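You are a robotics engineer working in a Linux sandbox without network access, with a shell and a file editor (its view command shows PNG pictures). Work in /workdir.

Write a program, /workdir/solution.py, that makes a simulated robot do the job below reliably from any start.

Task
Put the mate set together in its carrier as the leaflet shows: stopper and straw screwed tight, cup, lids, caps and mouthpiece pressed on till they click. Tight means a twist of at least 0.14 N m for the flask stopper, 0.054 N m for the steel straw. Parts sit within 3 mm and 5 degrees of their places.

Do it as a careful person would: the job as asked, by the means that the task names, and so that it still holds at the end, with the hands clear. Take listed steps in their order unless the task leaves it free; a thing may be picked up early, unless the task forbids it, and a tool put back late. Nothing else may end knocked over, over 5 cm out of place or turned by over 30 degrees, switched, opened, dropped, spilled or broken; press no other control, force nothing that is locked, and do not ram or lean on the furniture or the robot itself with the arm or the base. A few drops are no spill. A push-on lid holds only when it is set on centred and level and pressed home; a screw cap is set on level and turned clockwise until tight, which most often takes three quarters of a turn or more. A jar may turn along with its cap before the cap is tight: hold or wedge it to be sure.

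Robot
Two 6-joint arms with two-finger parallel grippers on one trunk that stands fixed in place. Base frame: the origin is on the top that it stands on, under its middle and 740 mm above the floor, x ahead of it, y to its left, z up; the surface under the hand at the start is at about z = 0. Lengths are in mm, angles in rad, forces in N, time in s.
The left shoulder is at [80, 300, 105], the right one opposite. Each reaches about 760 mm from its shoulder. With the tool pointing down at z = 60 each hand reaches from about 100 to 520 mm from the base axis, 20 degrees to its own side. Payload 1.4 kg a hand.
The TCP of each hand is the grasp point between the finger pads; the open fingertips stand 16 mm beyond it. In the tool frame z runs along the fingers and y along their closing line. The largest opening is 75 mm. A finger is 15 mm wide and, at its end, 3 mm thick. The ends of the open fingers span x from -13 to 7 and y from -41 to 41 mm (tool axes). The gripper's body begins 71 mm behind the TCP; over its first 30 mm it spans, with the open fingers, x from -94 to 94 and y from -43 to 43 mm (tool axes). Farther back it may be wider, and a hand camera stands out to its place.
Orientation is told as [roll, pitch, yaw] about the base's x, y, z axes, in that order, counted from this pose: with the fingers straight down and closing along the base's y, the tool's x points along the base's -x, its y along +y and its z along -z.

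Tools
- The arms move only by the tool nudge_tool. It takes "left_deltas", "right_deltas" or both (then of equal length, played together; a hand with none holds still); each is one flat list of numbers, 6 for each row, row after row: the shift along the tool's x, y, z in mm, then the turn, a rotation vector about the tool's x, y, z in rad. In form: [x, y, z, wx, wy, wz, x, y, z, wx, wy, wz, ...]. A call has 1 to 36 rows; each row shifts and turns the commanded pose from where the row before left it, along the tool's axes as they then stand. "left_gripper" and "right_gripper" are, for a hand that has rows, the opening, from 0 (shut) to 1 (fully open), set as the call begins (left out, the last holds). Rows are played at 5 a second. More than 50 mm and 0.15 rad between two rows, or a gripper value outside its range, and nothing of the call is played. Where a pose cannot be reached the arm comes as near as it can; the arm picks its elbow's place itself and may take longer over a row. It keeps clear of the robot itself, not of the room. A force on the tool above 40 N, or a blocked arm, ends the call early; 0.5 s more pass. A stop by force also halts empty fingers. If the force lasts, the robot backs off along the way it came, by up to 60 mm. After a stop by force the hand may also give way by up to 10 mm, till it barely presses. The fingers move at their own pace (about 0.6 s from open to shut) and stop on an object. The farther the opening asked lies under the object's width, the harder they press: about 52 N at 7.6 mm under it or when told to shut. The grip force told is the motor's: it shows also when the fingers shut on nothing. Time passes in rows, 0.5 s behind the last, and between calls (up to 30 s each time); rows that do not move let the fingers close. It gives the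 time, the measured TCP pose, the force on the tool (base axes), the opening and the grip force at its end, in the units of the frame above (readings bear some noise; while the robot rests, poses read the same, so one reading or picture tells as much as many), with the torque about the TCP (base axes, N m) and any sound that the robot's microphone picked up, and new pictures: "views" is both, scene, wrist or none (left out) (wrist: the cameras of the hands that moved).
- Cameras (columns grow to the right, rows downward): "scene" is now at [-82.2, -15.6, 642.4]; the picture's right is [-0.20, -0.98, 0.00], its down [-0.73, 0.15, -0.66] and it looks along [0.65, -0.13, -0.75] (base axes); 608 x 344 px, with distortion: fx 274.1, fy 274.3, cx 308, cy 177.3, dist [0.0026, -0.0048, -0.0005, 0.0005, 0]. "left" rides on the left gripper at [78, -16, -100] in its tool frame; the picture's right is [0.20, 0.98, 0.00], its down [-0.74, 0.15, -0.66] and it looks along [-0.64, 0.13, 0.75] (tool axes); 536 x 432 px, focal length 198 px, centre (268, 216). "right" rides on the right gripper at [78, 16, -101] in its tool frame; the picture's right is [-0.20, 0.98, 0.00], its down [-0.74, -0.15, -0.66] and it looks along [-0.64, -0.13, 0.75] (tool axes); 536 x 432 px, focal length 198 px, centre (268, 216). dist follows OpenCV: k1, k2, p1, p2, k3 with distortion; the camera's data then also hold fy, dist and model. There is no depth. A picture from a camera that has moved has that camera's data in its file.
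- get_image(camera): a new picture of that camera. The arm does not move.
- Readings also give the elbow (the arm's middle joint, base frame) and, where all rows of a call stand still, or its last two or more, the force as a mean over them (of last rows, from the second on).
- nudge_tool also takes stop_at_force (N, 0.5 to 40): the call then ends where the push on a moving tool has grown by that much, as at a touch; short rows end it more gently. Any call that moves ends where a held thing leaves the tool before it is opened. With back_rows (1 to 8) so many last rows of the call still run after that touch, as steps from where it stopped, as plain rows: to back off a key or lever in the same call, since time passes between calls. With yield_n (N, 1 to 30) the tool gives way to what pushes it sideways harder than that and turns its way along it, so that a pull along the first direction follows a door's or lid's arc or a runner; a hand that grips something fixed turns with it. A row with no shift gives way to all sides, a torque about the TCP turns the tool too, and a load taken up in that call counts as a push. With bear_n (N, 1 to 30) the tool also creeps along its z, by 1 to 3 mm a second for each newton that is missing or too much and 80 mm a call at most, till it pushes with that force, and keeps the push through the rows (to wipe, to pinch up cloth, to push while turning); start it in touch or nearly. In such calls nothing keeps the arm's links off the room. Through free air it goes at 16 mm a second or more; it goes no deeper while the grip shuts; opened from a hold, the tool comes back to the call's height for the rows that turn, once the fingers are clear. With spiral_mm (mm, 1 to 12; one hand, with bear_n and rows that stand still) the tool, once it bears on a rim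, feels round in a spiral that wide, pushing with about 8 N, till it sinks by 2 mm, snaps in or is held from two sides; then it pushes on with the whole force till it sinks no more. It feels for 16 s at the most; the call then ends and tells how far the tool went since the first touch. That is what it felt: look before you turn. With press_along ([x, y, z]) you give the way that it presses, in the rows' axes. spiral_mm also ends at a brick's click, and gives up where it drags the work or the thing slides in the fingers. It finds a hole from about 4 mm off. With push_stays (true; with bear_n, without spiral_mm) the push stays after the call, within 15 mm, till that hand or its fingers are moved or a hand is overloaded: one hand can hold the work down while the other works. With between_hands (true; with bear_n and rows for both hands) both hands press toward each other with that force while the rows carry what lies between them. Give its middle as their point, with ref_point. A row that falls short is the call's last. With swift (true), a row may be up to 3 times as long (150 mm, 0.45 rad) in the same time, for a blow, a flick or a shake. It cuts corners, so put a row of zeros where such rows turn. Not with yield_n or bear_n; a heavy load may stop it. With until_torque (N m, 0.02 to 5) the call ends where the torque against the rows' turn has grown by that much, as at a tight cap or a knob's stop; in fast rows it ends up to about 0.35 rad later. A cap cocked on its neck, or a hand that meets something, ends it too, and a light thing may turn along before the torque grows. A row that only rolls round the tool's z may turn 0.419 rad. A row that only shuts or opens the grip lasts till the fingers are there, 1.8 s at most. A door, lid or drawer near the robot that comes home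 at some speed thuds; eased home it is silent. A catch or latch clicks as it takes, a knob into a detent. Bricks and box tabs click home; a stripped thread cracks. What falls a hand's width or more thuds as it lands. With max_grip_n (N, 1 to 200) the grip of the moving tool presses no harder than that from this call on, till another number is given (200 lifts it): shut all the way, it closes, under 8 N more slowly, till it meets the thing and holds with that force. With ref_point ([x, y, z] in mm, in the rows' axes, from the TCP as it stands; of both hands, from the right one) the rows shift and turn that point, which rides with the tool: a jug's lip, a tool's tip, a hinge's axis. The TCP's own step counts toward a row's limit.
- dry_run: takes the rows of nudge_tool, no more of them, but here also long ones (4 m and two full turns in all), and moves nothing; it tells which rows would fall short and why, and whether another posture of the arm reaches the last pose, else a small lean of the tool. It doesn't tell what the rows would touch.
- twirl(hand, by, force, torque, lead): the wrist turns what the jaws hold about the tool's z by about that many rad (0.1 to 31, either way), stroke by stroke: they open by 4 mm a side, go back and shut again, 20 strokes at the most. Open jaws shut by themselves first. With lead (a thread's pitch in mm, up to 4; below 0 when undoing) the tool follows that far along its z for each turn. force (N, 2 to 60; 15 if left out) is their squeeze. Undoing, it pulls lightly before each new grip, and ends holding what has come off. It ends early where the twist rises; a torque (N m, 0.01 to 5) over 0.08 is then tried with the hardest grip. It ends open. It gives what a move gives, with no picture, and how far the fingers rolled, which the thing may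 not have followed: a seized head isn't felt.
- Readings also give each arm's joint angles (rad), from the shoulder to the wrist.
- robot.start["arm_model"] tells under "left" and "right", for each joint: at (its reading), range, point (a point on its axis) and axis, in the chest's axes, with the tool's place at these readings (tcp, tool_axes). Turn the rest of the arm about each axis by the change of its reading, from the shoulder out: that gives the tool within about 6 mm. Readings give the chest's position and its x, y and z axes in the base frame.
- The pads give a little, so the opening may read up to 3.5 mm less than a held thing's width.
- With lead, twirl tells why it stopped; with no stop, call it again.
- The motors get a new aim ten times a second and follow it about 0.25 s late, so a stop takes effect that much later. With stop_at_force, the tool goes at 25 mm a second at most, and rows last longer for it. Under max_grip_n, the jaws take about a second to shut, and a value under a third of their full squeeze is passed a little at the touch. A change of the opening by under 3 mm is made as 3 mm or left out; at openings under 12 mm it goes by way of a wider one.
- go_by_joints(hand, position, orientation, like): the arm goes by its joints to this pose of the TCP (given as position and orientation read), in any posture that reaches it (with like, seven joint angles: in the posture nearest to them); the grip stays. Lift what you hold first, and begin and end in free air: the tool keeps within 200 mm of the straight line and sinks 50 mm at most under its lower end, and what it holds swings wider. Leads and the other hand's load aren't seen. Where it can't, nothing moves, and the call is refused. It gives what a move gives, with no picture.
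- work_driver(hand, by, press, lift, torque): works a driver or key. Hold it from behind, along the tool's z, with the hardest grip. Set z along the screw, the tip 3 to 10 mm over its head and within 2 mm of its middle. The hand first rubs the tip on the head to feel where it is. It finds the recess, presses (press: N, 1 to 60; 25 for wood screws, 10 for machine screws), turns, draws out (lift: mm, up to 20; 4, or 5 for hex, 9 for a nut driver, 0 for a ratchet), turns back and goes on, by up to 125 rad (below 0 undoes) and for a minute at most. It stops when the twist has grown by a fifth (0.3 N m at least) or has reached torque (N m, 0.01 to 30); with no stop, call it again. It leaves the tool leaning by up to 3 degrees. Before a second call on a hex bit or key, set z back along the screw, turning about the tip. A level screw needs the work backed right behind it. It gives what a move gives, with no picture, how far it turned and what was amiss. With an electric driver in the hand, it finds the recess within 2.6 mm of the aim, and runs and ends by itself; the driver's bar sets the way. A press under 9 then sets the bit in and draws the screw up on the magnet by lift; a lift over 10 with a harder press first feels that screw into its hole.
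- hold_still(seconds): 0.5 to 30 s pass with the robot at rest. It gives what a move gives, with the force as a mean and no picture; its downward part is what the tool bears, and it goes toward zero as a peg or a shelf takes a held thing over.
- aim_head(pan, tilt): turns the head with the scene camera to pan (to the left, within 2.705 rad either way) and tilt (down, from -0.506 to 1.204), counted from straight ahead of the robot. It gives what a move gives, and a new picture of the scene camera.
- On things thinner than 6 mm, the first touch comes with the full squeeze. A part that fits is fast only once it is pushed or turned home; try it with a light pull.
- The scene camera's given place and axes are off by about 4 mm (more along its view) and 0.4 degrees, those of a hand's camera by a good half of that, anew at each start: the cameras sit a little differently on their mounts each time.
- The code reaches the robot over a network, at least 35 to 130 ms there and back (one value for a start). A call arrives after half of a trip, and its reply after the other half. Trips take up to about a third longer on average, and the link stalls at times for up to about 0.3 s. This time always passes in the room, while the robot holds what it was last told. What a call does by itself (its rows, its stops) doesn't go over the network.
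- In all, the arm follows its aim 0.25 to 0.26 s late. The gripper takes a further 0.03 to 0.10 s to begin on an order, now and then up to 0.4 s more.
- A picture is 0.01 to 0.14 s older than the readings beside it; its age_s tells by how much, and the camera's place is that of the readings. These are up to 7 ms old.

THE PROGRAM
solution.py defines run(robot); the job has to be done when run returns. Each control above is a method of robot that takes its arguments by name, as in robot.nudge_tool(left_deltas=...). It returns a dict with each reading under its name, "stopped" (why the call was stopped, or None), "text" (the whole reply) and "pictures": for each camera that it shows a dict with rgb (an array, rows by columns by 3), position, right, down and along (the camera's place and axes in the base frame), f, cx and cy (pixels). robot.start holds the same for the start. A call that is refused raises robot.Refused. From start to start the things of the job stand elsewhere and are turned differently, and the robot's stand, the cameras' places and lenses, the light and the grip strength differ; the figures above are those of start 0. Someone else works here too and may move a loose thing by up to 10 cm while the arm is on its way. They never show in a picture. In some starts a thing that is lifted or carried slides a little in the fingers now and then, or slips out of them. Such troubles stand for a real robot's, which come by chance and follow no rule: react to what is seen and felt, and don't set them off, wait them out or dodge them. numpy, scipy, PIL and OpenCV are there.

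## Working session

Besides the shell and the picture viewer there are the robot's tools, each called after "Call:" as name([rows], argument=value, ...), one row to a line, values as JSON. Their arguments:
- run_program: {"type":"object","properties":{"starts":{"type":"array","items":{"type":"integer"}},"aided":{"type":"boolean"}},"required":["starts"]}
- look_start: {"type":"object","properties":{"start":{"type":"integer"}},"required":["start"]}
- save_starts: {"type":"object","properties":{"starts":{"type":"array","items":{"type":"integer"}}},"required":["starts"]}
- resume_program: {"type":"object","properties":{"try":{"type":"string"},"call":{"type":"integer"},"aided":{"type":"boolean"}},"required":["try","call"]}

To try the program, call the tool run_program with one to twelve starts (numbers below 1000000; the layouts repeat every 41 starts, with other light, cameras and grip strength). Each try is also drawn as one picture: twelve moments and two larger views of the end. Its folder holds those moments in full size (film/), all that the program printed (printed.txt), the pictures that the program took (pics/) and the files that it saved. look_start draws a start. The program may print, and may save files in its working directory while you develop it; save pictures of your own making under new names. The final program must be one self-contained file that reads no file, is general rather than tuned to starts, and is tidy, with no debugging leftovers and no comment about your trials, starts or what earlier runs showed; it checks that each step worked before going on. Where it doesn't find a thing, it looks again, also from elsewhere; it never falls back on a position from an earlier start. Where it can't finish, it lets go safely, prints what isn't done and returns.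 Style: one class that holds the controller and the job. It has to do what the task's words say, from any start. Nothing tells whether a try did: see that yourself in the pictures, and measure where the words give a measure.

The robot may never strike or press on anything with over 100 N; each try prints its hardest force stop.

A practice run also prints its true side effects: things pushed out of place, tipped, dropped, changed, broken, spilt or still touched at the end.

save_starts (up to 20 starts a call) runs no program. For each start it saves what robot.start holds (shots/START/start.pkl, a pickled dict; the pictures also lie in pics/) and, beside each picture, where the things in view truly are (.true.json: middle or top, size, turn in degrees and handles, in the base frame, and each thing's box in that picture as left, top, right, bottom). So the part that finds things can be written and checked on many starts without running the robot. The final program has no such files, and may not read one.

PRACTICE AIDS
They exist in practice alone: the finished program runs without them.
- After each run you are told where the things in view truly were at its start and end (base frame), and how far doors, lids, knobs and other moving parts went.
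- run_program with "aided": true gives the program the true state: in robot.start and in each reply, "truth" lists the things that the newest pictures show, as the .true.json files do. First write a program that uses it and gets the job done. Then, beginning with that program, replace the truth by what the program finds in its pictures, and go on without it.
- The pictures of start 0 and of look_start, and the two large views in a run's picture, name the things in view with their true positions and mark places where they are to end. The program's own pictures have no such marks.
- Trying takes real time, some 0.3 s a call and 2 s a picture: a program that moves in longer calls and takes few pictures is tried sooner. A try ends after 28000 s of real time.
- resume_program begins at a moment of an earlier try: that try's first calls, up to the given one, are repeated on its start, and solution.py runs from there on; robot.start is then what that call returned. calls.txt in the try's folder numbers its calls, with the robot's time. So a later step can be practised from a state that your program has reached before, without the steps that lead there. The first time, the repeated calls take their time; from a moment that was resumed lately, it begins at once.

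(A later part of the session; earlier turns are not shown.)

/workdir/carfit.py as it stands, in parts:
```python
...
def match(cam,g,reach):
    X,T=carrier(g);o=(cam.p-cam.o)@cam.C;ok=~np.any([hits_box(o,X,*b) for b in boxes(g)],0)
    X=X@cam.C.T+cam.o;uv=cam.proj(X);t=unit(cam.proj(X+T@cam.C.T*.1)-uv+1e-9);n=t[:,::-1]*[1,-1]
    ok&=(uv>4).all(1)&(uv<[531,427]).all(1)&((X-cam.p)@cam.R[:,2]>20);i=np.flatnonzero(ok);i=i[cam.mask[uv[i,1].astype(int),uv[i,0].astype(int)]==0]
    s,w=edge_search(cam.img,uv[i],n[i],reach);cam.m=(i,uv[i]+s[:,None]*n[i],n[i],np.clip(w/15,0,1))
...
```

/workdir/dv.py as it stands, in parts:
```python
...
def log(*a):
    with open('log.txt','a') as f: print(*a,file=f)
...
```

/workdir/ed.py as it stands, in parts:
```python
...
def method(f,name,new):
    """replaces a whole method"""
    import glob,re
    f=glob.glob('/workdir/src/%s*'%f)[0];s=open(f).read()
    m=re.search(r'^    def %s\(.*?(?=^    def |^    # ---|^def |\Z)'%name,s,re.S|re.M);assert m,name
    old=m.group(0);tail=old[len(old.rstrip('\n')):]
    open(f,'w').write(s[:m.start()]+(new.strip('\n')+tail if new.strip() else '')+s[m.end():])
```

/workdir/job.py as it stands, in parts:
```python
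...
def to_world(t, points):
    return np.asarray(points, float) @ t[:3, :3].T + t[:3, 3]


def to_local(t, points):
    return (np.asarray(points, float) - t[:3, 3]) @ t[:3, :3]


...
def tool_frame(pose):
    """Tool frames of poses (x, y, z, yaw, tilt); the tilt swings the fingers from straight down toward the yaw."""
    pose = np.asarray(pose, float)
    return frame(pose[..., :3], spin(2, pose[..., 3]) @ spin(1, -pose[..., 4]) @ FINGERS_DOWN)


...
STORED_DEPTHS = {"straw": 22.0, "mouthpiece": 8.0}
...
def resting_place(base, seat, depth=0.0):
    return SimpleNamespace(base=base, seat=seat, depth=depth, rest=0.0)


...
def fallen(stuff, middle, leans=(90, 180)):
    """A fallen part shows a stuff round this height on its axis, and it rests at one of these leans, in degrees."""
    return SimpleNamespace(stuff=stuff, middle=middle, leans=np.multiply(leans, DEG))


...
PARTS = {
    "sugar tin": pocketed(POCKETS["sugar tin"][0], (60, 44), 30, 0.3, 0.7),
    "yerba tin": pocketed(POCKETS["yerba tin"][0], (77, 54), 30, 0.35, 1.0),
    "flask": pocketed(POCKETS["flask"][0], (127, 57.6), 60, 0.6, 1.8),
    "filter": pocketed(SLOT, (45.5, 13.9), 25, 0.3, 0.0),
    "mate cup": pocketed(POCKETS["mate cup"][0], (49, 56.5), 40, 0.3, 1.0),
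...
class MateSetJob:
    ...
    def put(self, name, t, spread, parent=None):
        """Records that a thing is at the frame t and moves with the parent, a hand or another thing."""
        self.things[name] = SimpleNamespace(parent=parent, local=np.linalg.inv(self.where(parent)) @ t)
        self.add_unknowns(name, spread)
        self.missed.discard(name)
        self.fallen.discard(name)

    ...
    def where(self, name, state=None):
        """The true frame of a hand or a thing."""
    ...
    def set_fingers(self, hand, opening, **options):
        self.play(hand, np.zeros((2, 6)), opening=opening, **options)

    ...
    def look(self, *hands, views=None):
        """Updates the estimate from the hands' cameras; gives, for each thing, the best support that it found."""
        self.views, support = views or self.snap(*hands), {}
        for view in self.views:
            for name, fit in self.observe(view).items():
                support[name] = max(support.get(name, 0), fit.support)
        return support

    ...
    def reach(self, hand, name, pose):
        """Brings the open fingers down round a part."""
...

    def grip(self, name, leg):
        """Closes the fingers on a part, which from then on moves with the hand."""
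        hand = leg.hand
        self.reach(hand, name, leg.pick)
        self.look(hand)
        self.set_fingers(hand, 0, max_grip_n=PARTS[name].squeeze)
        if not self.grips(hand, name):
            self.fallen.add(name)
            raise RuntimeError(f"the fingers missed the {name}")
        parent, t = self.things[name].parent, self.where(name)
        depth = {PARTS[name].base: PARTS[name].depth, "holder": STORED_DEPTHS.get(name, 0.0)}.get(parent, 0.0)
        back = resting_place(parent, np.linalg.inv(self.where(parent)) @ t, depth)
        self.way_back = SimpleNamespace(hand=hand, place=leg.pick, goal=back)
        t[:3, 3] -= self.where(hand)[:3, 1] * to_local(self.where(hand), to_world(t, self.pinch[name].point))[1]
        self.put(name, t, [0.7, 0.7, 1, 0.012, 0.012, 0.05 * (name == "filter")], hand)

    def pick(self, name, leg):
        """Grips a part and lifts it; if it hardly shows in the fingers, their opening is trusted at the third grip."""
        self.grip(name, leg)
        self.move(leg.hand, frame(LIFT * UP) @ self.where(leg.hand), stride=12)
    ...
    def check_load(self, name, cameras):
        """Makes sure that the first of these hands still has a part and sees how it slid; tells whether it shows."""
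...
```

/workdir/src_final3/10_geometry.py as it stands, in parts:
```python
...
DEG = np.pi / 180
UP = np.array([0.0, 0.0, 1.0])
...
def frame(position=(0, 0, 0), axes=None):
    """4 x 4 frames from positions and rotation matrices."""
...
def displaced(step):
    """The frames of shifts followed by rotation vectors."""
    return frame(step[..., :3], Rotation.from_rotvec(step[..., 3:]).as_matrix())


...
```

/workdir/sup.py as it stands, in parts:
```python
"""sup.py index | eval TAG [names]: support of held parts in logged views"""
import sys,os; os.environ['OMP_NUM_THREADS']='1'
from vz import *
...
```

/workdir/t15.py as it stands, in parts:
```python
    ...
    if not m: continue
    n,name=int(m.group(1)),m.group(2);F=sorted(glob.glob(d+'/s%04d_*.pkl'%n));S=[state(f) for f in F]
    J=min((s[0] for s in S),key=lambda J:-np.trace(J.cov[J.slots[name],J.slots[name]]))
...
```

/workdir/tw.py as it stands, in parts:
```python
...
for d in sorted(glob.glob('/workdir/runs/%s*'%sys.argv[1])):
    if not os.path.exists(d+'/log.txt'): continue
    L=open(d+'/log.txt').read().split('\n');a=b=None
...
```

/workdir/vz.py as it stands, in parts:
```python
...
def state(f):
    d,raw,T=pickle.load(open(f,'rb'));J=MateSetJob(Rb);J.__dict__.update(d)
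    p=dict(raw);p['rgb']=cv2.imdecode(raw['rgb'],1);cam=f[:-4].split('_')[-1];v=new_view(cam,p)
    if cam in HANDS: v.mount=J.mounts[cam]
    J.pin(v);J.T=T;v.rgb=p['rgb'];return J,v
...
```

View /workdir/v/a.png

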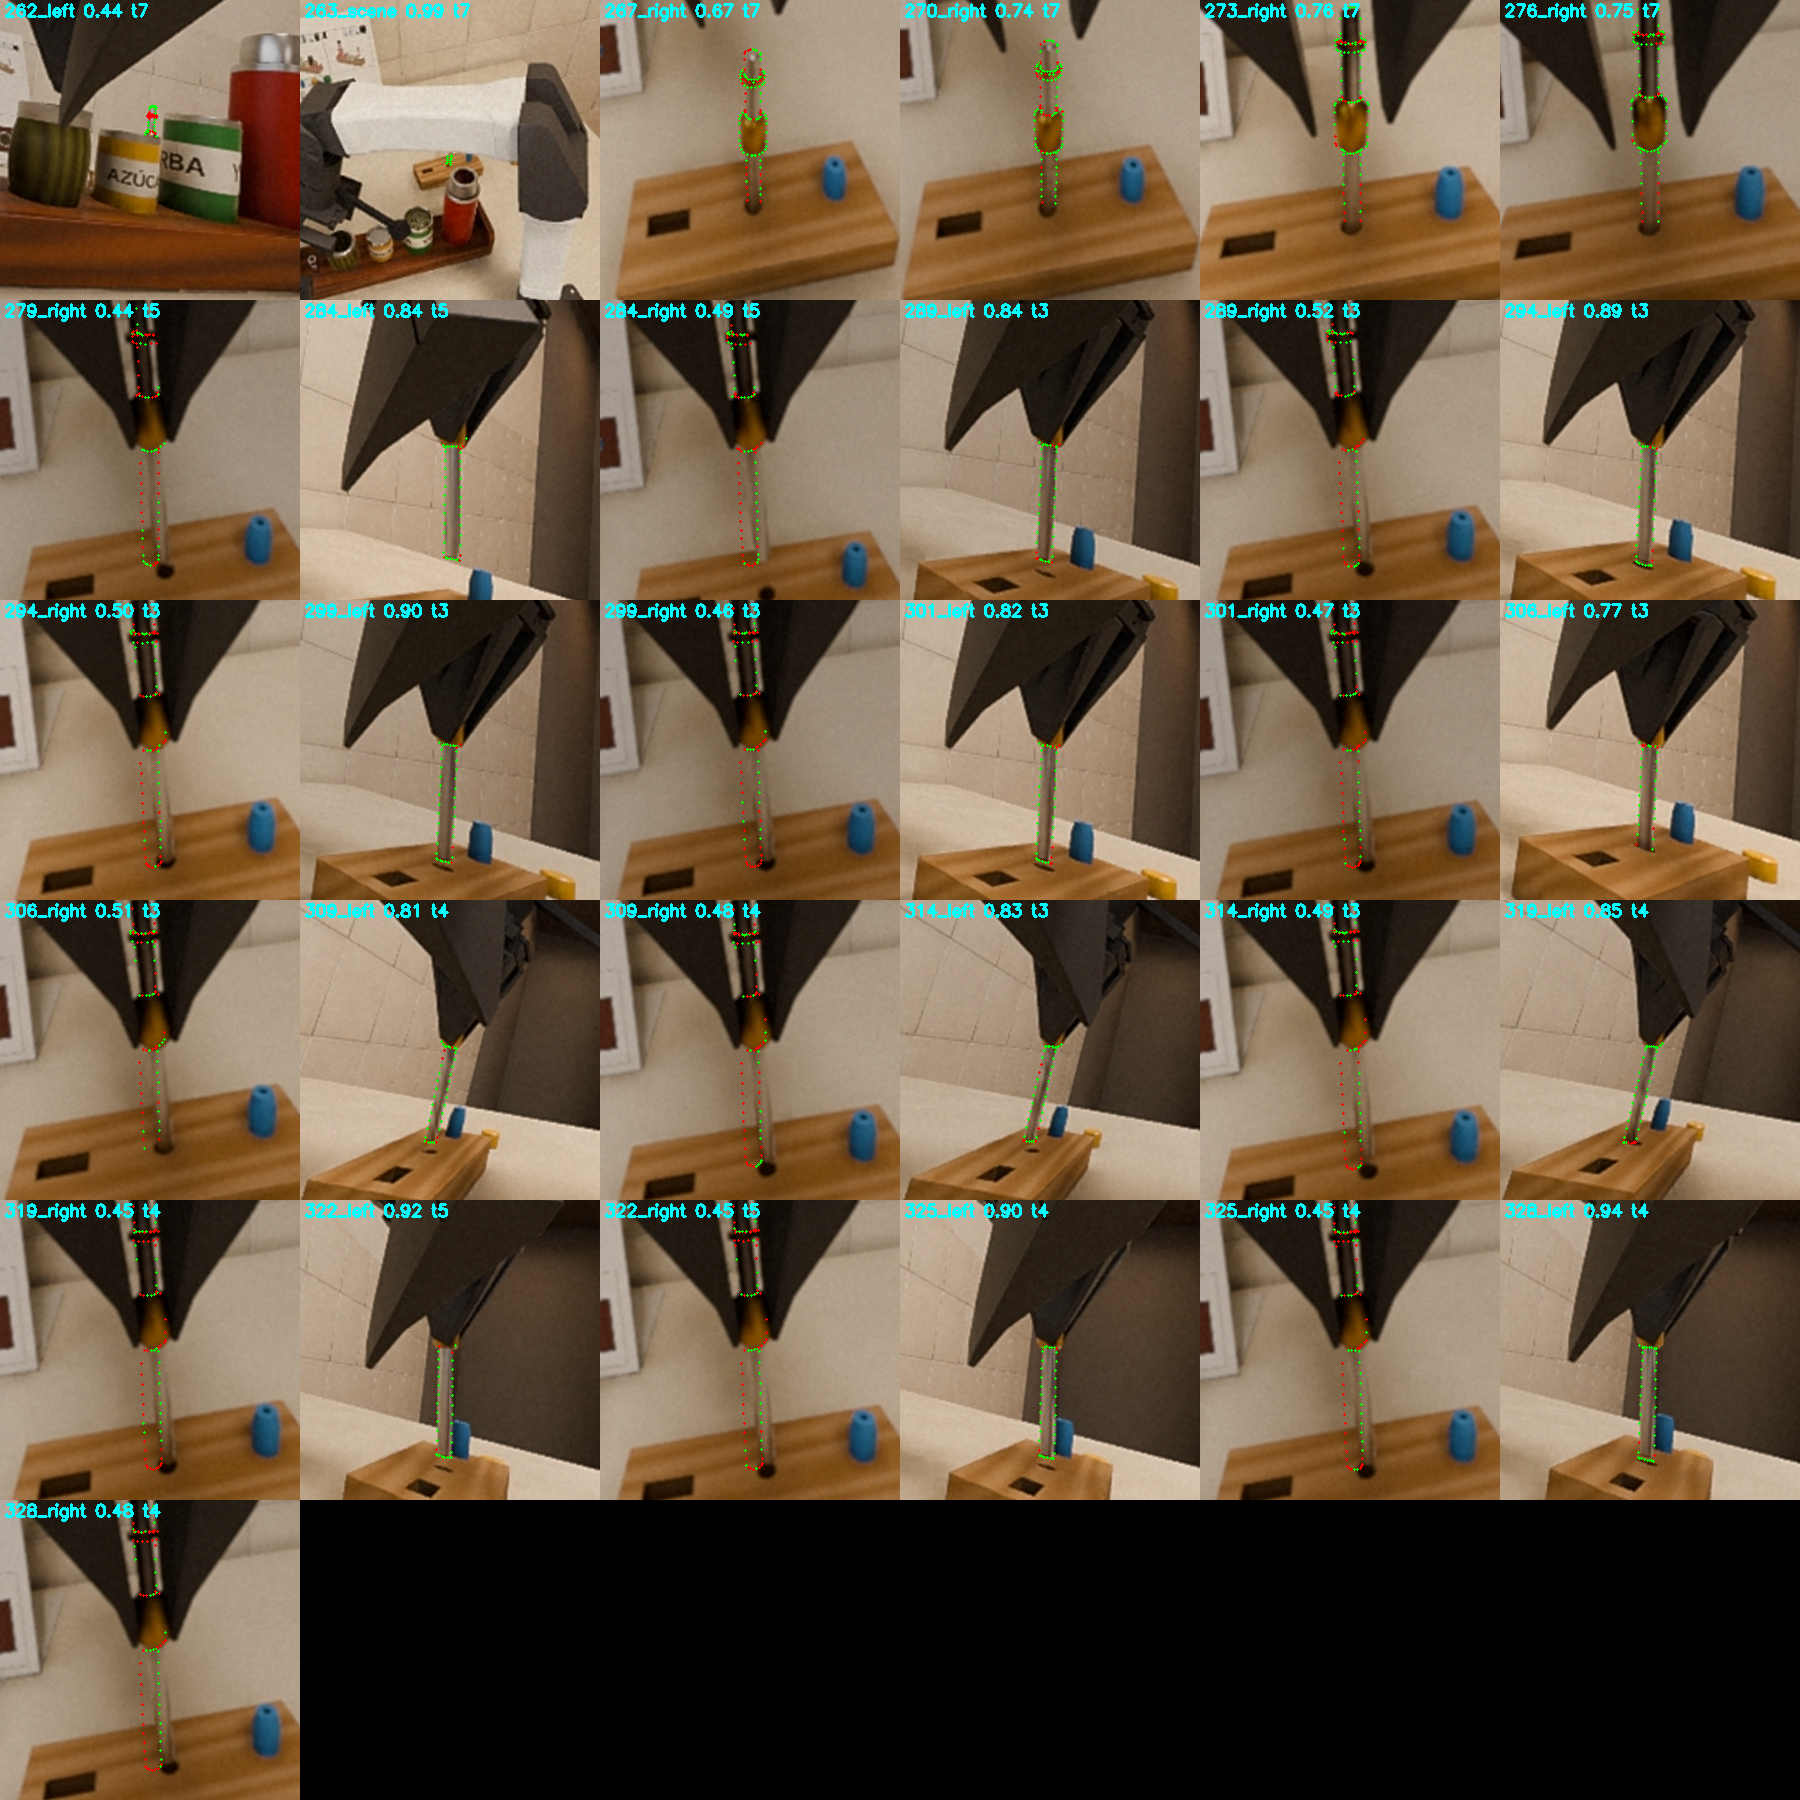

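```bash
cd /workdir && grep -n "^def displaced" -A5 src/10_geometry.py; grep -n "^def frame" -A7 src/10_geometry.py; grep -n "^def odd_pinches" -A14 src/22_parts.py; cat > /tmp/q1.py <<'E'
import sys,os; os.environ['OMP_NUM_THREADS']='1'; sys.path.insert(0,'/workdir')
from vz import *
from multiprocessing import Pool
cv2.setNumThreads(1)
class Q(MateSetJob):
    def snap(s,*h): return [s.V]
    def grips(s,*a): return True
    def best_guess(s,*a): s.S=super().best_guess(*a);return s.S
def one(c):
    f,n=c;out=[]
    for mode in(0,1):
        J,v=state(f);h=v.camera
        if J.things[n].parent!=h: return None
        J.__class__=Q;J.V=v;J.rng=np.random.default_rng(0);t=J.where(n);closing=J.where(h)[:3,1];lean=closing@t[:3,2]
        if abs(lean)<0.02 or abs(lean)>.25: return None
        if mode:
            p=J.pinch[n].point;t=t@frame(p)@displaced(np.r_[0,0,0,lean*np.cross(closing@t[:3,:3],UP)])@frame(-p)
            J.put(n,t,[.7,.7,1,.012+abs(lean)/3,.012+abs(lean)/3,0.05*(n=='filter')],h)
        J.check_load(n,[h]);out+=[round(float(J.S),2),round(float(J.where(h)[:3,1]@J.where(n)[:3,2]/DEG),1)]
    return f.split('/')[1].replace('_start','/'),n,round(lean/DEG,1),out
C=[]
for d in sorted(glob.glob('runs/0[45]*')):
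    if not os.path.exists(d+'/log.txt'): continue
    for l in open(d+'/log.txt'):
        m=re.match(r' *(\d+) picked .* g \d+ (.*) yaw ',l) or re.match(r' *(\d+) SETBACK (.*) : .* does not show',l)
        if m and not d.startswith('runs/054'): C+=[(f,m[2]) for f in glob.glob(d+'/s%04d_*.pkl'%int(m[1]))[:1]]
R=[r for r in Pool(2).map(one,C,8) if r];print(len(C),len(R))
for r in sorted(R,key=lambda r:-abs(r[2]))[:22]: print(*r)
E
python /tmp/q1.py
```

```text
54:def displaced(step):
55-    """The frames of shifts followed by rotation vectors."""
56-    return frame(step[..., :3], Rotation.from_rotvec(step[..., 3:]).as_matrix())
57-
58-
59-def rotation_vector(axes):
40:def frame(position=(0, 0, 0), axes=None):
41-    """4 x 4 frames from positions and rotation matrices."""
42-    position = np.asarray(position, float)
43-    t = np.zeros(position.shape[:-1] + (4, 4))
44-    t[..., :3, :3] = np.eye(3) if axes is None else axes
45-    t[..., :3, 3] = position
46-    t[..., 3, 3] = 1
47-    return t
8:def odd_pinches(name):
9-    """Pairs of a doubt and a grip that is good enough to carry a part that lies."""
10-    form, found = SHAPES[name], []
11-    side = np.r_[np.linspace(form.profile[:-1], form.profile[1:], 30).reshape(-1, 2),
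12-                 np.c_[np.hypot(*form.edges[:, :2].T), form.edges[:, 2]]]
13-    for share in (0.3, 0.5, 0.7, 0.9):
14-        for skew in np.arange(8) * np.pi / 8:
15-            across, along = ((np.r_[side, side * [-1, 1]] - [0, share * form.height]) @ spin(2, skew)[:2, :2]).T
16-            span = np.r_[across[np.abs(along) < 8], 0]
17-            width = 2 * np.abs(span).max()
18-            if width - 8 < np.ptp(span) and 6 < width < WIDEST - 6:
19-                found.append((abs(np.sin(2 * skew)) + 2 * abs(share - 0.5),
20-                              pinch_at(share * form.height, width, skew, width - 4)))
21-    return found
22-
918 2
057/628 straw -4.7 [0.46, -4.7, 0.68, 0.1]
042/300 straw -3.9 [0.53, -3.3, 0.81, 0.2]
```

```bash
cd /workdir && sed -n 1,7p src/22_parts.py && python - <<'E'
from ed import *
method('60','grip','''    def grip(self, name, leg):
        """Closes the fingers on a part, which from then on moves with the hand; the pads centre it and square it."""
        hand, pinch = leg.hand, self.pinch[name]
        self.reach(hand, name, leg.pick)
        self.look(hand)
        self.set_fingers(hand, 0, max_grip_n=PARTS[name].squeeze)
        if not self.grips(hand, name):
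            self.fallen.add(name)
            raise RuntimeError(f"the fingers missed the {name}")
        parent, t = self.things[name].parent, self.where(name)
        depth = {PARTS[name].base: PARTS[name].depth, "holder": STORED_DEPTHS.get(name, 0.0)}.get(parent, 0.0)
        back = resting_place(parent, np.linalg.inv(self.where(parent)) @ t, depth)
        self.way_back = SimpleNamespace(hand=hand, place=leg.pick, goal=back)
        *closing, aside = (np.linalg.inv(self.where(hand)) @ t @ frame(pinch.point))[1]
        lean = closing[2] * (not pinch.skew)
        squared = displaced(np.r_[pinch.point - aside * np.array(closing), lean * np.cross(closing, UP)])
        self.put(name, t @ squared @ frame(-pinch.point),
                 [0.7, 0.7, 1, *[0.012 + abs(lean) / 3] * 2, 0.05 * (name == "filter")], hand)
''')
E
python build.py; python - <<'E'
from job import *
rng=np.random.default_rng(1);H=tool_frame(np.array([300,50,80,.7,.4]));p=np.array([0,0,75.]);t=frame([302,48,5])@displaced(np.r_[0,0,0,.08,-.05,1.0])
*closing,aside=(np.linalg.inv(H)@t@frame(p))[1];lean=closing[2]
n=t@displaced(np.r_[p-aside*np.array(closing),lean*np.cross(closing,UP)])@frame(-p)
old=t.copy();old[:3,3]-=H[:3,1]*to_local(H,to_world(t,p))[1]
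print(lean,H[:3,1]@n[:3,2],to_world(n,p)-to_world(old,p))
E
awk 'length>120' job.py | wc -l; python mock.py smoke | cut -c1-120 | tail -2; python mock.py 3 24 | cut -c1-150 | grep -v "^   "; cp exp_full.py solution.py
```

```text
def pinch_at(height, width, skew=0.0, give=6.0):
    """A grip round a point of a part's axis, square or askew; the fingers close to the width, or by the give less."""
    return SimpleNamespace(point=height * UP, width=width, skew=skew, give=give)


-0.06558437699070081 -0.00018830908501703722 [0.00000000e+00 7.10542736e-15 0.00000000e+00]
0
    12 identify flask 1 views [(66, 0, 0), (25, 90, 16), (0, 90, -71)]  

3 The mate set is put together.
24 The mate set is put together.
```

Call:
run_program(starts=[628,634,635,636,637,638,639,640,641,642,643,644], aided=true)

```text
start 628: the program ran to its end; ended at 1907 s after 845 calls; force stops 0; side effects: none; picture: runs/058_start628/film.png
truly, at the start (base frame, mm): mate carrier middle [262.0, -106.0, 37.0], turned 86.0 degrees; red flask middle [218.0, 199.0, 93.0], turned -132.0 degrees; yerba tin middle [380.0, 206.0, 50.0], turned 5.0 degrees; sugar tin middle [525.0, -360.0, 39.0], turned 41.0 degrees; wooden mate cup middle [493.0, -151.0, 44.0], turned -157.0 degrees; straw filter middle [377.0, -20.0, 26.0], turned 65.0 degrees; flask stopper middle [390.0, 326.0, 16.0], turned -52.0 degrees; steel flask cup middle [507.0, 133.0, 27.0], turned -147.0 degrees; green pouring lid middle [517.0, 392.0, 21.0], turned -162.0 degrees; green spout cap middle [534.0, 225.0, 9.0], turned -25.0 degrees; yellow pouring lid middle [490.0, -6.0, 21.0], turned -110.0 degrees; yellow spout cap middle [405.0, -454.0, 9.0], turned 37.0 degrees; steel straw middle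 [431.0, -294.0, 72.0], turned -77.0 degrees; blue mouthpiece middle [425.0, -339.0, 42.0], turned -92.0 degrees; straw holder middle [427.0, -289.0, 20.0], turned -2.0 degrees; leaflet middle [670.0, 4.0, 133.0], turned -92.0 degrees
truly, at the end (base frame, mm): mate carrier middle [262.0, -106.0, 37.0], turned 86.0 degrees; red flask middle [253.0, -231.0, 107.0], turned 125.0 degrees; yerba tin middle [258.0, -151.0, 64.0], turned -22.0 degrees; sugar tin middle [264.0, -82.0, 53.0], turned 84.0 degrees; wooden mate cup middle [270.0, -15.0, 58.0], turned -122.0 degrees; straw filter middle [272.0, 39.0, 40.0], turned 84.0 degrees; steel flask cup middle [253.0, -231.0, 198.0], turned -172.0 degrees; green pouring lid middle [258.0, -151.0, 128.0], turned 109.0 degrees; green spout cap middle [258.0, -151.0, 145.0], turned -82.0 degrees; yellow pouring lid middle [264.0, -82.0, 106.0], turned -137.0 degrees; yellow spout cap middle [264.0, -82.0, 123.0], turned 108.0 degrees; steel straw middle [272.0, 39.0, 122.0], turned -1.0 degrees; blue mouthpiece middle [272.0, 39.0, 185.0], turned -27.0 degrees
The mate set is put together.

start 634: the program ran to its end; ended at 2131 s after 962 calls; force stops 0; side effects: none; picture: runs/058_start634/film.png
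truly, at the start (base frame, mm): mate carrier middle [217.0, -138.0, 37.0], turned 88.0 degrees; red flask middle [559.0, 242.0, 93.0], turned -133.0 degrees; yerba tin middle [447.0, 207.0, 50.0], turned -111.0 degrees; sugar tin middle [216.0, -449.0, 39.0], turned 128.0 degrees; wooden mate cup middle [607.0, -403.0, 44.0], turned 41.0 degrees; straw filter middle [450.0, -120.0, 26.0], turned 111.0 degrees; flask stopper middle [219.0, 346.0, 16.0], turned 38.0 degrees; steel flask cup middle [363.0, 108.0, 27.0], turned -145.0 degrees; green pouring lid middle [243.0, 245.0, 21.0], turned -145.0 degrees; green spout cap middle [519.0, -111.0, 9.0], turned 0.0 degrees; yellow pouring lid middle [626.0, -527.0, 21.0], turned 156.0 degrees; yellow spout cap middle [368.0, -426.0, 9.0], turned 60.0 degrees; steel straw middle [469.0, -334.0, 72.0], turned -83.0 degrees; blue mouthpiece middle [476.0, -384.0, 42.0], turned -83.0 degrees; straw holder middle [469.0, -334.0, 20.0], turned 7.0 degrees
truly, at the end (base frame, mm): mate carrier middle [217.0, -138.0, 37.0], turned 88.0 degrees; red flask middle [213.0, -262.0, 107.0], turned 158.0 degrees; yerba tin middle [215.0, -183.0, 64.0], turned -170.0 degrees; sugar tin middle [218.0, -114.0, 53.0], turned -115.0 degrees; wooden mate cup middle [220.0, -45.0, 58.0], turned 100.0 degrees; straw filter middle [221.0, 8.0, 40.0], turned 87.0 degrees; steel flask cup middle [213.0, -262.0, 198.0], turned 152.0 degrees; green pouring lid middle [215.0, -183.0, 128.0], turned 125.0 degrees; green spout cap middle [215.0, -183.0, 145.0], turned -29.0 degrees; yellow pouring lid middle [218.0, -114.0, 106.0], turned -178.0 degrees; yellow spout cap middle [218.0, -114.0, 123.0], turned 131.0 degrees; steel straw middle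 [221.0, 8.0, 122.0], turned 18.0 degrees; blue mouthpiece middle [221.0, 8.0, 185.0], turned -8.0 degrees
Setback: the mate cup is not where it was.
The mate set is put together.

start 635: the program ran to its end; ended at 2172 s after 965 calls; force stops 0; side effects: none; picture: runs/058_start635/film.png
truly, at the start (base frame, mm): mate carrier middle [328.0, -151.0, 37.0], turned 86.0 degrees; red flask middle [606.0, 134.0, 93.0], turned 12.0 degrees; yerba tin middle [307.0, 100.0, 50.0], turned 77.0 degrees; sugar tin middle [232.0, -461.0, 39.0], turned 39.0 degrees; wooden mate cup middle [364.0, -414.0, 44.0], turned 4.0 degrees; straw filter middle [369.0, -567.0, 26.0], turned 98.0 degrees; flask stopper middle [442.0, -96.0, 16.0], turned 114.0 degrees; steel flask cup middle [443.0, 187.0, 27.0], turned 121.0 degrees; green pouring lid middle [468.0, 70.0, 21.0], turned -80.0 degrees; green spout cap middle [567.0, 265.0, 9.0], turned -46.0 degrees; yellow pouring lid middle [644.0, -515.0, 21.0], turned -45.0 degrees; yellow spout cap middle [487.0, -337.0, 9.0], turned 113.0 degrees; steel straw middle [442.0, -454.0, 72.0], turned -90.0 degrees; blue mouthpiece middle [442.0, -504.0, 42.0], turned -90.0 degrees; straw holder middle [442.0, -454.0, 20.0], turned 0.0 degrees
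truly, at the end (base frame, mm): mate carrier middle [328.0, -151.0, 37.0], turned 86.0 degrees; red flask middle [319.0, -276.0, 107.0], turned -62.0 degrees; yerba tin middle [325.0, -196.0, 64.0], turned 52.0 degrees; sugar tin middle [331.0, -127.0, 53.0], turned 148.0 degrees; wooden mate cup middle [334.0, -60.0, 58.0], turned 77.0 degrees; straw filter middle [338.0, -5.0, 40.0], turned -96.0 degrees; steel flask cup middle [319.0, -276.0, 198.0], turned 76.0 degrees; green pouring lid middle [325.0, -196.0, 128.0], turned -113.0 degrees; green spout cap middle [325.0, -196.0, 145.0], turned -104.0 degrees; yellow pouring lid middle [331.0, -127.0, 106.0], turned 31.0 degrees; yellow spout cap middle [331.0, -127.0, 123.0], turned -173.0 degrees; steel straw middle [338.0, -5.0, 122.0], turned 3.0 degrees; blue mouthpiece middle [338.0, -5.0, 185.0], turned -17.0 degrees
Setback: the sugar tin is not where it was.
The mate set is put together.

start 636: the program ran to its end; ended at 1893 s after 824 calls; force stops 0; side effects: none; picture: runs/058_start636/film.png
truly, at the start (base frame, mm): mate carrier middle [197.0, 21.0, 37.0], turned -104.0 degrees; red flask middle [569.0, 506.0, 93.0], turned 21.0 degrees; yerba tin middle [457.0, 134.0, 50.0], turned 89.0 degrees; sugar tin middle [385.0, -324.0, 39.0], turned -77.0 degrees; wooden mate cup middle [469.0, -37.0, 44.0], turned -115.0 degrees; straw filter middle [304.0, -235.0, 26.0], turned -16.0 degrees; flask stopper middle [429.0, 521.0, 16.0], turned -129.0 degrees; steel flask cup middle [335.0, 300.0, 27.0], turned 20.0 degrees; green pouring lid middle [502.0, 378.0, 21.0], turned 121.0 degrees; green spout cap middle [279.0, 402.0, 9.0], turned 109.0 degrees; yellow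 pouring lid middle [379.0, 141.0, 21.0], turned 119.0 degrees; yellow spout cap middle [479.0, -347.0, 9.0], turned -167.0 degrees; steel straw middle [373.0, -135.0, 72.0], turned -80.0 degrees; blue mouthpiece middle [381.0, -185.0, 42.0], turned -80.0 degrees; straw holder middle [372.0, -135.0, 20.0], turned 10.0 degrees; leaflet middle [673.0, 164.0, 133.0], turned -91.0 degrees
truly, at the end (base frame, mm): mate carrier middle [197.0, 21.0, 37.0], turned -104.0 degrees; red flask middle [227.0, 142.0, 107.0], turned -30.0 degrees; yerba tin middle [208.0, 66.0, 64.0], turned 54.0 degrees; sugar tin middle [192.0, -3.0, 53.0], turned -7.0 degrees; wooden mate cup middle [175.0, -68.0, 58.0], turned -84.0 degrees; straw filter middle [162.0, -121.0, 40.0], turned 77.0 degrees; steel flask cup middle [227.0, 142.0, 198.0], turned -24.0 degrees; green pouring lid middle [208.0, 66.0, 128.0], turned -15.0 degrees; green spout cap middle [208.0, 66.0, 145.0], turned -3.0 degrees; yellow pouring lid middle [192.0, -3.0, 106.0], turned 90.0 degrees; yellow spout cap middle [192.0, -3.0, 123.0], turned -94.0 degrees; steel straw middle [162.0, -121.0, 122.0], turned -13.0 degrees; blue mouthpiece middle [162.0, -121.0, 185.0], turned -40.0 degrees
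Setback: the stopper is not where it was.
Setback: the green lid is not where it was.
The mate set is put together.

start 637: the program ran to its end; ended at 2251 s after 991 calls; force stops 0; side effects: none; picture: runs/058_start637/film.png
truly, at the start (base frame, mm): mate carrier middle [269.0, 65.0, 37.0], turned -103.0 degrees; red flask middle [340.0, 385.0, 93.0], turned 160.0 degrees; yerba tin middle [536.0, 374.0, 50.0], turned -118.0 degrees; sugar tin middle [493.0, -408.0, 39.0], turned 67.0 degrees; wooden mate cup middle [421.0, -37.0, 44.0], turned -66.0 degrees; straw filter middle [421.0, 29.0, 26.0], turned 73.0 degrees; flask stopper middle [385.0, 513.0, 16.0], turned -116.0 degrees; steel flask cup middle [448.0, 137.0, 27.0], turned -98.0 degrees; green pouring lid middle [679.0, 468.0, 21.0], turned -64.0 degrees; green spout cap middle [404.0, 230.0, 9.0], turned 6.0 degrees; yellow pouring lid middle [347.0, -253.0, 21.0], turned -35.0 degrees; yellow spout cap middle [201.0, -175.0, 9.0], turned -88.0 degrees; steel straw middle [464.0, -201.0, 72.0], turned -119.0 degrees; blue mouthpiece middle [440.0, -245.0, 42.0], turned -119.0 degrees; straw holder middle [464.0, -201.0, 20.0], turned -29.0 degrees; leaflet middle [666.0, 48.0, 133.0], turned -92.0 degrees
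truly, at the end (base frame, mm): mate carrier middle [268.0, 65.0, 37.0], turned -103.0 degrees; red flask middle [296.0, 187.0, 107.0], turned 113.0 degrees; yerba tin middle [279.0, 109.0, 64.0], turned -179.0 degrees; sugar tin middle [263.0, 41.0, 53.0], turned 140.0 degrees; wooden mate cup middle [248.0, -25.0, 58.0], turned -47.0 degrees; straw filter middle [235.0, -77.0, 40.0], turned 76.0 degrees; steel flask cup middle [296.0, 187.0, 198.0], turned -43.0 degrees; green pouring lid middle [279.0, 109.0, 128.0], turned -52.0 degrees; green spout cap middle [279.0, 109.0, 145.0], turned 63.0 degrees; yellow pouring lid middle [263.0, 41.0, 106.0], turned 14.0 degrees; yellow spout cap middle [263.0, 41.0, 123.0], turned -78.0 degrees; steel straw middle [235.0, -77.0, 122.0], turned -59.0 degrees; blue mouthpiece middle [235.0, -77.0, 185.0], turned -77.0 degrees
Setback: the filter does not sit in its place.
The mate set is put together.

start 638: the program ran to its end; ended at 1817 s after 861 calls; force stops 0; side effects: none; picture: runs/058_start638/film.png
truly, at the start (base frame, mm): mate carrier middle [212.0, -311.0, 37.0], turned -86.0 degrees; red flask middle [514.0, -140.0, 93.0], turned 108.0 degrees; yerba tin middle [500.0, 179.0, 50.0], turned 50.0 degrees; sugar tin middle [398.0, -463.0, 39.0], turned -84.0 degrees; wooden mate cup middle [346.0, -225.0, 44.0], turned 99.0 degrees; straw filter middle [548.0, -611.0, 26.0], turned 20.0 degrees; flask stopper middle [344.0, -348.0, 16.0], turned 91.0 degrees; steel flask cup middle [352.0, -117.0, 27.0], turned 69.0 degrees; green pouring lid middle [521.0, 46.0, 21.0], turned -126.0 degrees; green spout cap middle [272.0, -83.0, 9.0], turned 129.0 degrees; yellow pouring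 lid middle [540.0, -720.0, 21.0], turned -138.0 degrees; yellow spout cap middle [465.0, -558.0, 9.0], turned 47.0 degrees; steel straw middle [479.0, -420.0, 72.0], turned -89.0 degrees; blue mouthpiece middle [480.0, -470.0, 42.0], turned -89.0 degrees; straw holder middle [479.0, -420.0, 20.0], turned 1.0 degrees
truly, at the end (base frame, mm): mate carrier middle [212.0, -311.0, 37.0], turned -86.0 degrees; red flask middle [203.0, -187.0, 107.0], turned 88.0 degrees; yerba tin middle [209.0, -265.0, 64.0], turned -10.0 degrees; sugar tin middle [213.0, -336.0, 53.0], turned -117.0 degrees; wooden mate cup middle [217.0, -404.0, 58.0], turned -18.0 degrees; straw filter middle [222.0, -457.0, 40.0], turned 92.0 degrees; steel flask cup middle [203.0, -187.0, 198.0], turned 51.0 degrees; green pouring lid middle [209.0, -265.0, 128.0], turned -142.0 degrees; green spout cap middle [209.0, -265.0, 145.0], turned -160.0 degrees; yellow pouring lid middle [213.0, -336.0, 106.0], turned -145.0 degrees; yellow spout cap middle [213.0, -336.0, 123.0], turned 65.0 degrees; steel straw middle [222.0, -457.0, 122.0], turned -108.0 degrees; blue mouthpiece middle [222.0, -457.0, 185.0], turned -112.0 degrees
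The mate set is put together.

start 639: the program ran to its end; ended at 2255 s after 977 calls; force stops 0; side effects: none; picture: runs/058_start639/film.png
truly, at the start (base frame, mm): mate carrier middle [261.0, -81.0, 37.0], turned 99.0 degrees; red flask middle [610.0, 137.0, 31.0], turned -112.0 degrees; yerba tin middle [418.0, 61.0, 50.0], turned 92.0 degrees; sugar tin middle [209.0, -522.0, 39.0], turned 43.0 degrees; wooden mate cup middle [418.0, -491.0, 44.0], turned -170.0 degrees; straw filter middle [518.0, -463.0, 26.0], turned -177.0 degrees; flask stopper middle [376.0, 197.0, 16.0], turned 121.0 degrees; steel flask cup middle [464.0, -143.0, 27.0], turned -73.0 degrees; green pouring lid middle [495.0, -44.0, 21.0], turned -16.0 degrees; green spout cap middle [401.0, -61.0, 9.0], turned -173.0 degrees; yellow pouring lid middle [544.0, -578.0, 21.0], turned 136.0 degrees; yellow spout cap middle [346.0, -312.0, 9.0], turned -80.0 degrees; steel straw middle [468.0, -326.0, 72.0], turned -110.0 degrees; blue mouthpiece middle [451.0, -373.0, 42.0], turned -110.0 degrees; straw holder middle [468.0, -326.0, 20.0], turned -20.0 degrees
truly, at the end (base frame, mm): mate carrier middle [261.0, -81.0, 37.0], turned 99.0 degrees; red flask middle [281.0, -204.0, 107.0], turned 46.0 degrees; yerba tin middle [268.0, -126.0, 64.0], turned 61.0 degrees; sugar tin middle [258.0, -58.0, 53.0], turned 149.0 degrees; wooden mate cup middle [246.0, 9.0, 58.0], turned -72.0 degrees; straw filter middle [238.0, 63.0, 40.0], turned -81.0 degrees; steel flask cup middle [281.0, -204.0, 198.0], turned -37.0 degrees; green pouring lid middle [268.0, -126.0, 128.0], turned -46.0 degrees; green spout cap middle [268.0, -126.0, 145.0], turned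 -179.0 degrees; yellow pouring lid middle [258.0, -58.0, 106.0], turned -121.0 degrees; yellow spout cap middle [258.0, -58.0, 123.0], turned -39.0 degrees; steel straw middle [238.0, 63.0, 122.0], turned -21.0 degrees; blue mouthpiece middle [238.0, 63.0, 185.0], turned -37.0 degrees
Setback: the fingers missed the flask.
Setback: the green lid is not where it was.
The mate set is put together.

start 640: the program ran to its end; ended at 1963 s after 860 calls; force stops 0; side effects: none; picture: runs/058_start640/film.png
truly, at the start (base frame, mm): mate carrier middle [271.0, -66.0, 37.0], turned 100.0 degrees; red flask middle [645.0, 270.0, 93.0], turned -60.0 degrees; yerba tin middle [601.0, 431.0, 50.0], turned 138.0 degrees; sugar tin middle [554.0, -505.0, 39.0], turned -83.0 degrees; wooden mate cup middle [420.0, -87.0, 44.0], turned 95.0 degrees; straw filter middle [398.0, -480.0, 26.0], turned 97.0 degrees; flask stopper middle [395.0, -1.0, 16.0], turned 68.0 degrees; steel flask cup middle [239.0, 191.0, 27.0], turned -172.0 degrees; green pouring lid middle [497.0, 426.0, 21.0], turned -99.0 degrees; green spout cap middle [348.0, 288.0, 9.0], turned -27.0 degrees; yellow pouring lid middle [440.0, -202.0, 21.0], turned -139.0 degrees; yellow spout cap middle [536.0, -406.0, 9.0], turned 150.0 degrees; steel straw middle [421.0, -374.0, 72.0], turned -73.0 degrees; blue mouthpiece middle [436.0, -422.0, 42.0], turned -73.0 degrees; straw holder middle [421.0, -374.0, 20.0], turned 17.0 degrees; leaflet middle [632.0, -63.0, 133.0], turned -100.0 degrees
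truly, at the end (base frame, mm): mate carrier middle [271.0, -66.0, 37.0], turned 100.0 degrees; red flask middle [292.0, -188.0, 107.0], turned -128.0 degrees; yerba tin middle [279.0, -110.0, 64.0], turned 63.0 degrees; sugar tin middle [266.0, -43.0, 53.0], turned -9.0 degrees; wooden mate cup middle [255.0, 23.0, 58.0], turned -179.0 degrees; straw filter middle [245.0, 78.0, 40.0], turned -81.0 degrees; steel flask cup middle [292.0, -188.0, 198.0], turned 155.0 degrees; green pouring lid middle [279.0, -110.0, 128.0], turned -177.0 degrees; green spout cap middle [279.0, -110.0, 145.0], turned -86.0 degrees; yellow pouring lid middle [266.0, -43.0, 106.0], turned -114.0 degrees; yellow spout cap middle [266.0, -43.0, 123.0], turned -146.0 degrees; steel straw middle [245.0, 78.0, 122.0], turned 13.0 degrees; blue mouthpiece middle [245.0, 78.0, 185.0], turned 9.0 degrees
The mate set is put together.

start 641: the program ran to its end; ended at 1964 s after 854 calls; force stops 0; side effects: none; picture: runs/058_start641/film.png
truly, at the start (base frame, mm): mate carrier middle [247.0, 91.0, 37.0], turned -92.0 degrees; red flask middle [284.0, 529.0, 93.0], turned -118.0 degrees; yerba tin middle [504.0, 409.0, 50.0], turned -23.0 degrees; sugar tin middle [139.0, -76.0, 39.0], turned 84.0 degrees; wooden mate cup middle [289.0, -407.0, 44.0], turned 88.0 degrees; straw filter middle [244.0, -152.0, 26.0], turned 48.0 degrees; flask stopper middle [421.0, 308.0, 16.0], turned -70.0 degrees; steel flask cup middle [427.0, 101.0, 27.0], turned 59.0 degrees; green pouring lid middle [264.0, 395.0, 21.0], turned -41.0 degrees; green spout cap middle [341.0, 170.0, 9.0], turned -22.0 degrees; yellow pouring lid middle [176.0, -209.0, 21.0], turned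 -135.0 degrees; yellow spout cap middle [472.0, -53.0, 9.0], turned -106.0 degrees; steel straw middle [348.0, -267.0, 72.0], turned -89.0 degrees; blue mouthpiece middle [349.0, -317.0, 42.0], turned -89.0 degrees; straw holder middle [348.0, -267.0, 20.0], turned 1.0 degrees; leaflet middle [620.0, 47.0, 133.0], turned -92.0 degrees
truly, at the end (base frame, mm): mate carrier middle [247.0, 91.0, 37.0], turned -92.0 degrees; red flask middle [251.0, 216.0, 107.0], turned 179.0 degrees; yerba tin middle [248.0, 136.0, 64.0], turned -78.0 degrees; sugar tin middle [245.0, 66.0, 53.0], turned 111.0 degrees; wooden mate cup middle [244.0, 0.0, 58.0], turned 165.0 degrees; straw filter middle [241.0, -55.0, 40.0], turned 86.0 degrees; steel flask cup middle [251.0, 216.0, 198.0], turned 78.0 degrees; green pouring lid middle [248.0, 136.0, 128.0], turned -129.0 degrees; green spout cap middle [248.0, 136.0, 145.0], turned -60.0 degrees; yellow pouring lid middle [245.0, 66.0, 106.0], turned -144.0 degrees; yellow spout cap middle [245.0, 66.0, 123.0], turned -51.0 degrees; steel straw middle [241.0, -55.0, 122.0], turned -34.0 degrees; blue mouthpiece middle [241.0, -55.0, 185.0], turned -32.0 degrees
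The mate set is put together.

start 642: the program ran to its end; ended at 1937 s after 858 calls; force stops 0; side effects: none; picture: runs/058_start642/film.png
truly, at the start (base frame, mm): mate carrier middle [304.0, -3.0, 37.0], turned 151.0 degrees; red flask middle [540.0, 286.0, 93.0], turned 49.0 degrees; yerba tin middle [174.0, 189.0, 50.0], turned -70.0 degrees; sugar tin middle [440.0, -455.0, 39.0], turned 109.0 degrees; wooden mate cup middle [502.0, -321.0, 44.0], turned 27.0 degrees; straw filter middle [217.0, -207.0, 26.0], turned -61.0 degrees; flask stopper middle [369.0, 312.0, 16.0], turned -60.0 degrees; steel flask cup middle [293.0, 218.0, 27.0], turned 53.0 degrees; green pouring lid middle [221.0, 473.0, 21.0], turned 17.0 degrees; green spout cap middle [295.0, 350.0, 9.0], turned -152.0 degrees; yellow pouring lid middle [298.0, -307.0, 21.0], turned 43.0 degrees; yellow spout cap middle [272.0, -394.0, 9.0], turned 158.0 degrees; steel straw middle [390.0, -241.0, 72.0], turned -94.0 degrees; blue mouthpiece middle [387.0, -291.0, 42.0], turned -94.0 degrees; straw holder middle [390.0, -241.0, 20.0], turned -4.0 degrees; leaflet middle [616.0, -14.0, 133.0], turned -91.0 degrees
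truly, at the end (base frame, mm): mate carrier middle [304.0, -3.0, 37.0], turned 151.0 degrees; red flask middle [412.0, -63.0, 107.0], turned -2.0 degrees; yerba tin middle [344.0, -26.0, 64.0], turned -129.0 degrees; sugar tin middle [283.0, 8.0, 53.0], turned -175.0 degrees; wooden mate cup middle [224.0, 43.0, 58.0], turned 37.0 degrees; straw filter middle [176.0, 68.0, 40.0], turned -29.0 degrees; steel flask cup middle [412.0, -63.0, 198.0], turned -13.0 degrees; green pouring lid middle [344.0, -26.0, 128.0], turned -94.0 degrees; green spout cap middle [344.0, -26.0, 145.0], turned 158.0 degrees; yellow pouring lid middle [283.0, 8.0, 106.0], turned 53.0 degrees; yellow spout cap middle [283.0, 8.0, 123.0], turned -124.0 degrees; steel straw middle [176.0, 68.0, 122.0], turned -11.0 degrees; blue mouthpiece middle [176.0, 68.0, 185.0], turned -24.0 degrees
The mate set is put together.

start 643: the program ran to its end; ended at 2144 s after 982 calls; force stops 0; side effects: none; picture: runs/058_start643/film.png
truly, at the start (base frame, mm): mate carrier middle [204.0, -47.0, 37.0], turned 78.0 degrees; red flask middle [581.0, 219.0, 93.0], turned -37.0 degrees; yerba tin middle [393.0, 365.0, 50.0], turned -89.0 degrees; sugar tin middle [439.0, -466.0, 39.0], turned -149.0 degrees; wooden mate cup middle [240.0, -382.0, 44.0], turned -38.0 degrees; straw filter middle [379.0, 19.0, 26.0], turned -103.0 degrees; flask stopper middle [252.0, 299.0, 16.0], turned 5.0 degrees; steel flask cup middle [448.0, 65.0, 27.0], turned -146.0 degrees; green pouring lid middle [551.0, 372.0, 21.0], turned -145.0 degrees; green spout cap middle [397.0, 261.0, 9.0], turned 120.0 degrees; yellow pouring lid middle [471.0, -110.0, 21.0], turned 139.0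 degrees; yellow spout cap middle [526.0, -355.0, 9.0], turned -138.0 degrees; steel straw middle [421.0, -335.0, 72.0], turned -97.0 degrees; blue mouthpiece middle [415.0, -385.0, 42.0], turned -97.0 degrees; straw holder middle [421.0, -335.0, 20.0], turned -7.0 degrees; leaflet middle [642.0, -66.0, 133.0], turned -87.0 degrees
truly, at the end (base frame, mm): mate carrier middle [204.0, -47.0, 37.0], turned 78.0 degrees; red flask middle [176.0, -168.0, 107.0], turned -108.0 degrees; yerba tin middle [195.0, -92.0, 64.0], turned -171.0 degrees; sugar tin middle [209.0, -24.0, 53.0], turned -63.0 degrees; wooden mate cup middle [224.0, 43.0, 58.0], turned 85.0 degrees; straw filter middle [235.0, 96.0, 40.0], turned -102.0 degrees; steel flask cup middle [176.0, -168.0, 198.0], turned -179.0 degrees; green pouring lid middle [195.0, -92.0, 128.0], turned 124.0 degrees; green spout cap middle [195.0, -92.0, 145.0], turned 45.0 degrees; yellow pouring lid middle [209.0, -24.0, 106.0], turned 165.0 degrees; yellow spout cap middle [209.0, -24.0, 123.0], turned -81.0 degrees; steel straw middle [235.0, 96.0, 122.0], turned 9.0 degrees; blue mouthpiece middle [235.0, 96.0, 185.0], turned -11.0 degrees
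The mate set is put together.

start 644: the program ran to its end; ended at 2254 s after 982 calls; force stops 0; side effects: none; picture: runs/058_start644/film.png
truly, at the start (base frame, mm): mate carrier middle [254.0, -211.0, 37.0], turned -90.0 degrees; red flask middle [354.0, 269.0, 93.0], turned -111.0 degrees; yerba tin middle [375.0, 131.0, 50.0], turned -67.0 degrees; sugar tin middle [355.0, -508.0, 39.0], turned -129.0 degrees; wooden mate cup middle [509.0, -582.0, 44.0], turned -43.0 degrees; straw filter middle [382.0, -120.0, 26.0], turned -98.0 degrees; flask stopper middle [370.0, -60.0, 16.0], turned 120.0 degrees; steel flask cup middle [574.0, 236.0, 27.0], turned -62.0 degrees; green pouring lid middle [189.0, 251.0, 21.0], turned 173.0 degrees; green spout cap middle [332.0, 31.0, 9.0], turned -158.0 degrees; yellow pouring lid middle [437.0, -304.0, 21.0], turned -69.0 degrees; yellow spout cap middle [222.0, -553.0, 9.0], turned -152.0 degrees; steel straw middle [355.0, -330.0, 72.0], turned -93.0 degrees; blue mouthpiece middle [352.0, -380.0, 42.0], turned -93.0 degrees; straw holder middle [355.0, -330.0, 20.0], turned -3.0 degrees; leaflet middle [614.0, -108.0, 133.0], turned -94.0 degrees
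truly, at the end (base frame, mm): mate carrier middle [254.0, -211.0, 37.0], turned -90.0 degrees; red flask middle [254.0, -86.0, 107.0], turned -172.0 degrees; yerba tin middle [253.0, -164.0, 64.0], turned 166.0 degrees; sugar tin middle [253.0, -235.0, 53.0], turned -115.0 degrees; wooden mate cup middle [253.0, -302.0, 58.0], turned 33.0 degrees; straw filter middle [252.0, -357.0, 40.0], turned -93.0 degrees; steel flask cup middle [254.0, -86.0, 198.0], turned -118.0 degrees; green pouring lid middle [253.0, -164.0, 128.0], turned 120.0 degrees; green spout cap middle [253.0, -164.0, 145.0], turned -105.0 degrees; yellow pouring lid middle [253.0, -235.0, 106.0], turned -16.0 degrees; yellow spout cap middle [253.0, -235.0, 123.0], turned -78.0 degrees; steel straw middle [252.0, -357.0, 122.0], turned -82.0 degrees; blue mouthpiece middle [252.0, -357.0, 185.0], turned -127.0 degrees
Setback: the sugar tin is not where it was.
Setback: the left hand was stopped on its way.
The mate set is put together.
```

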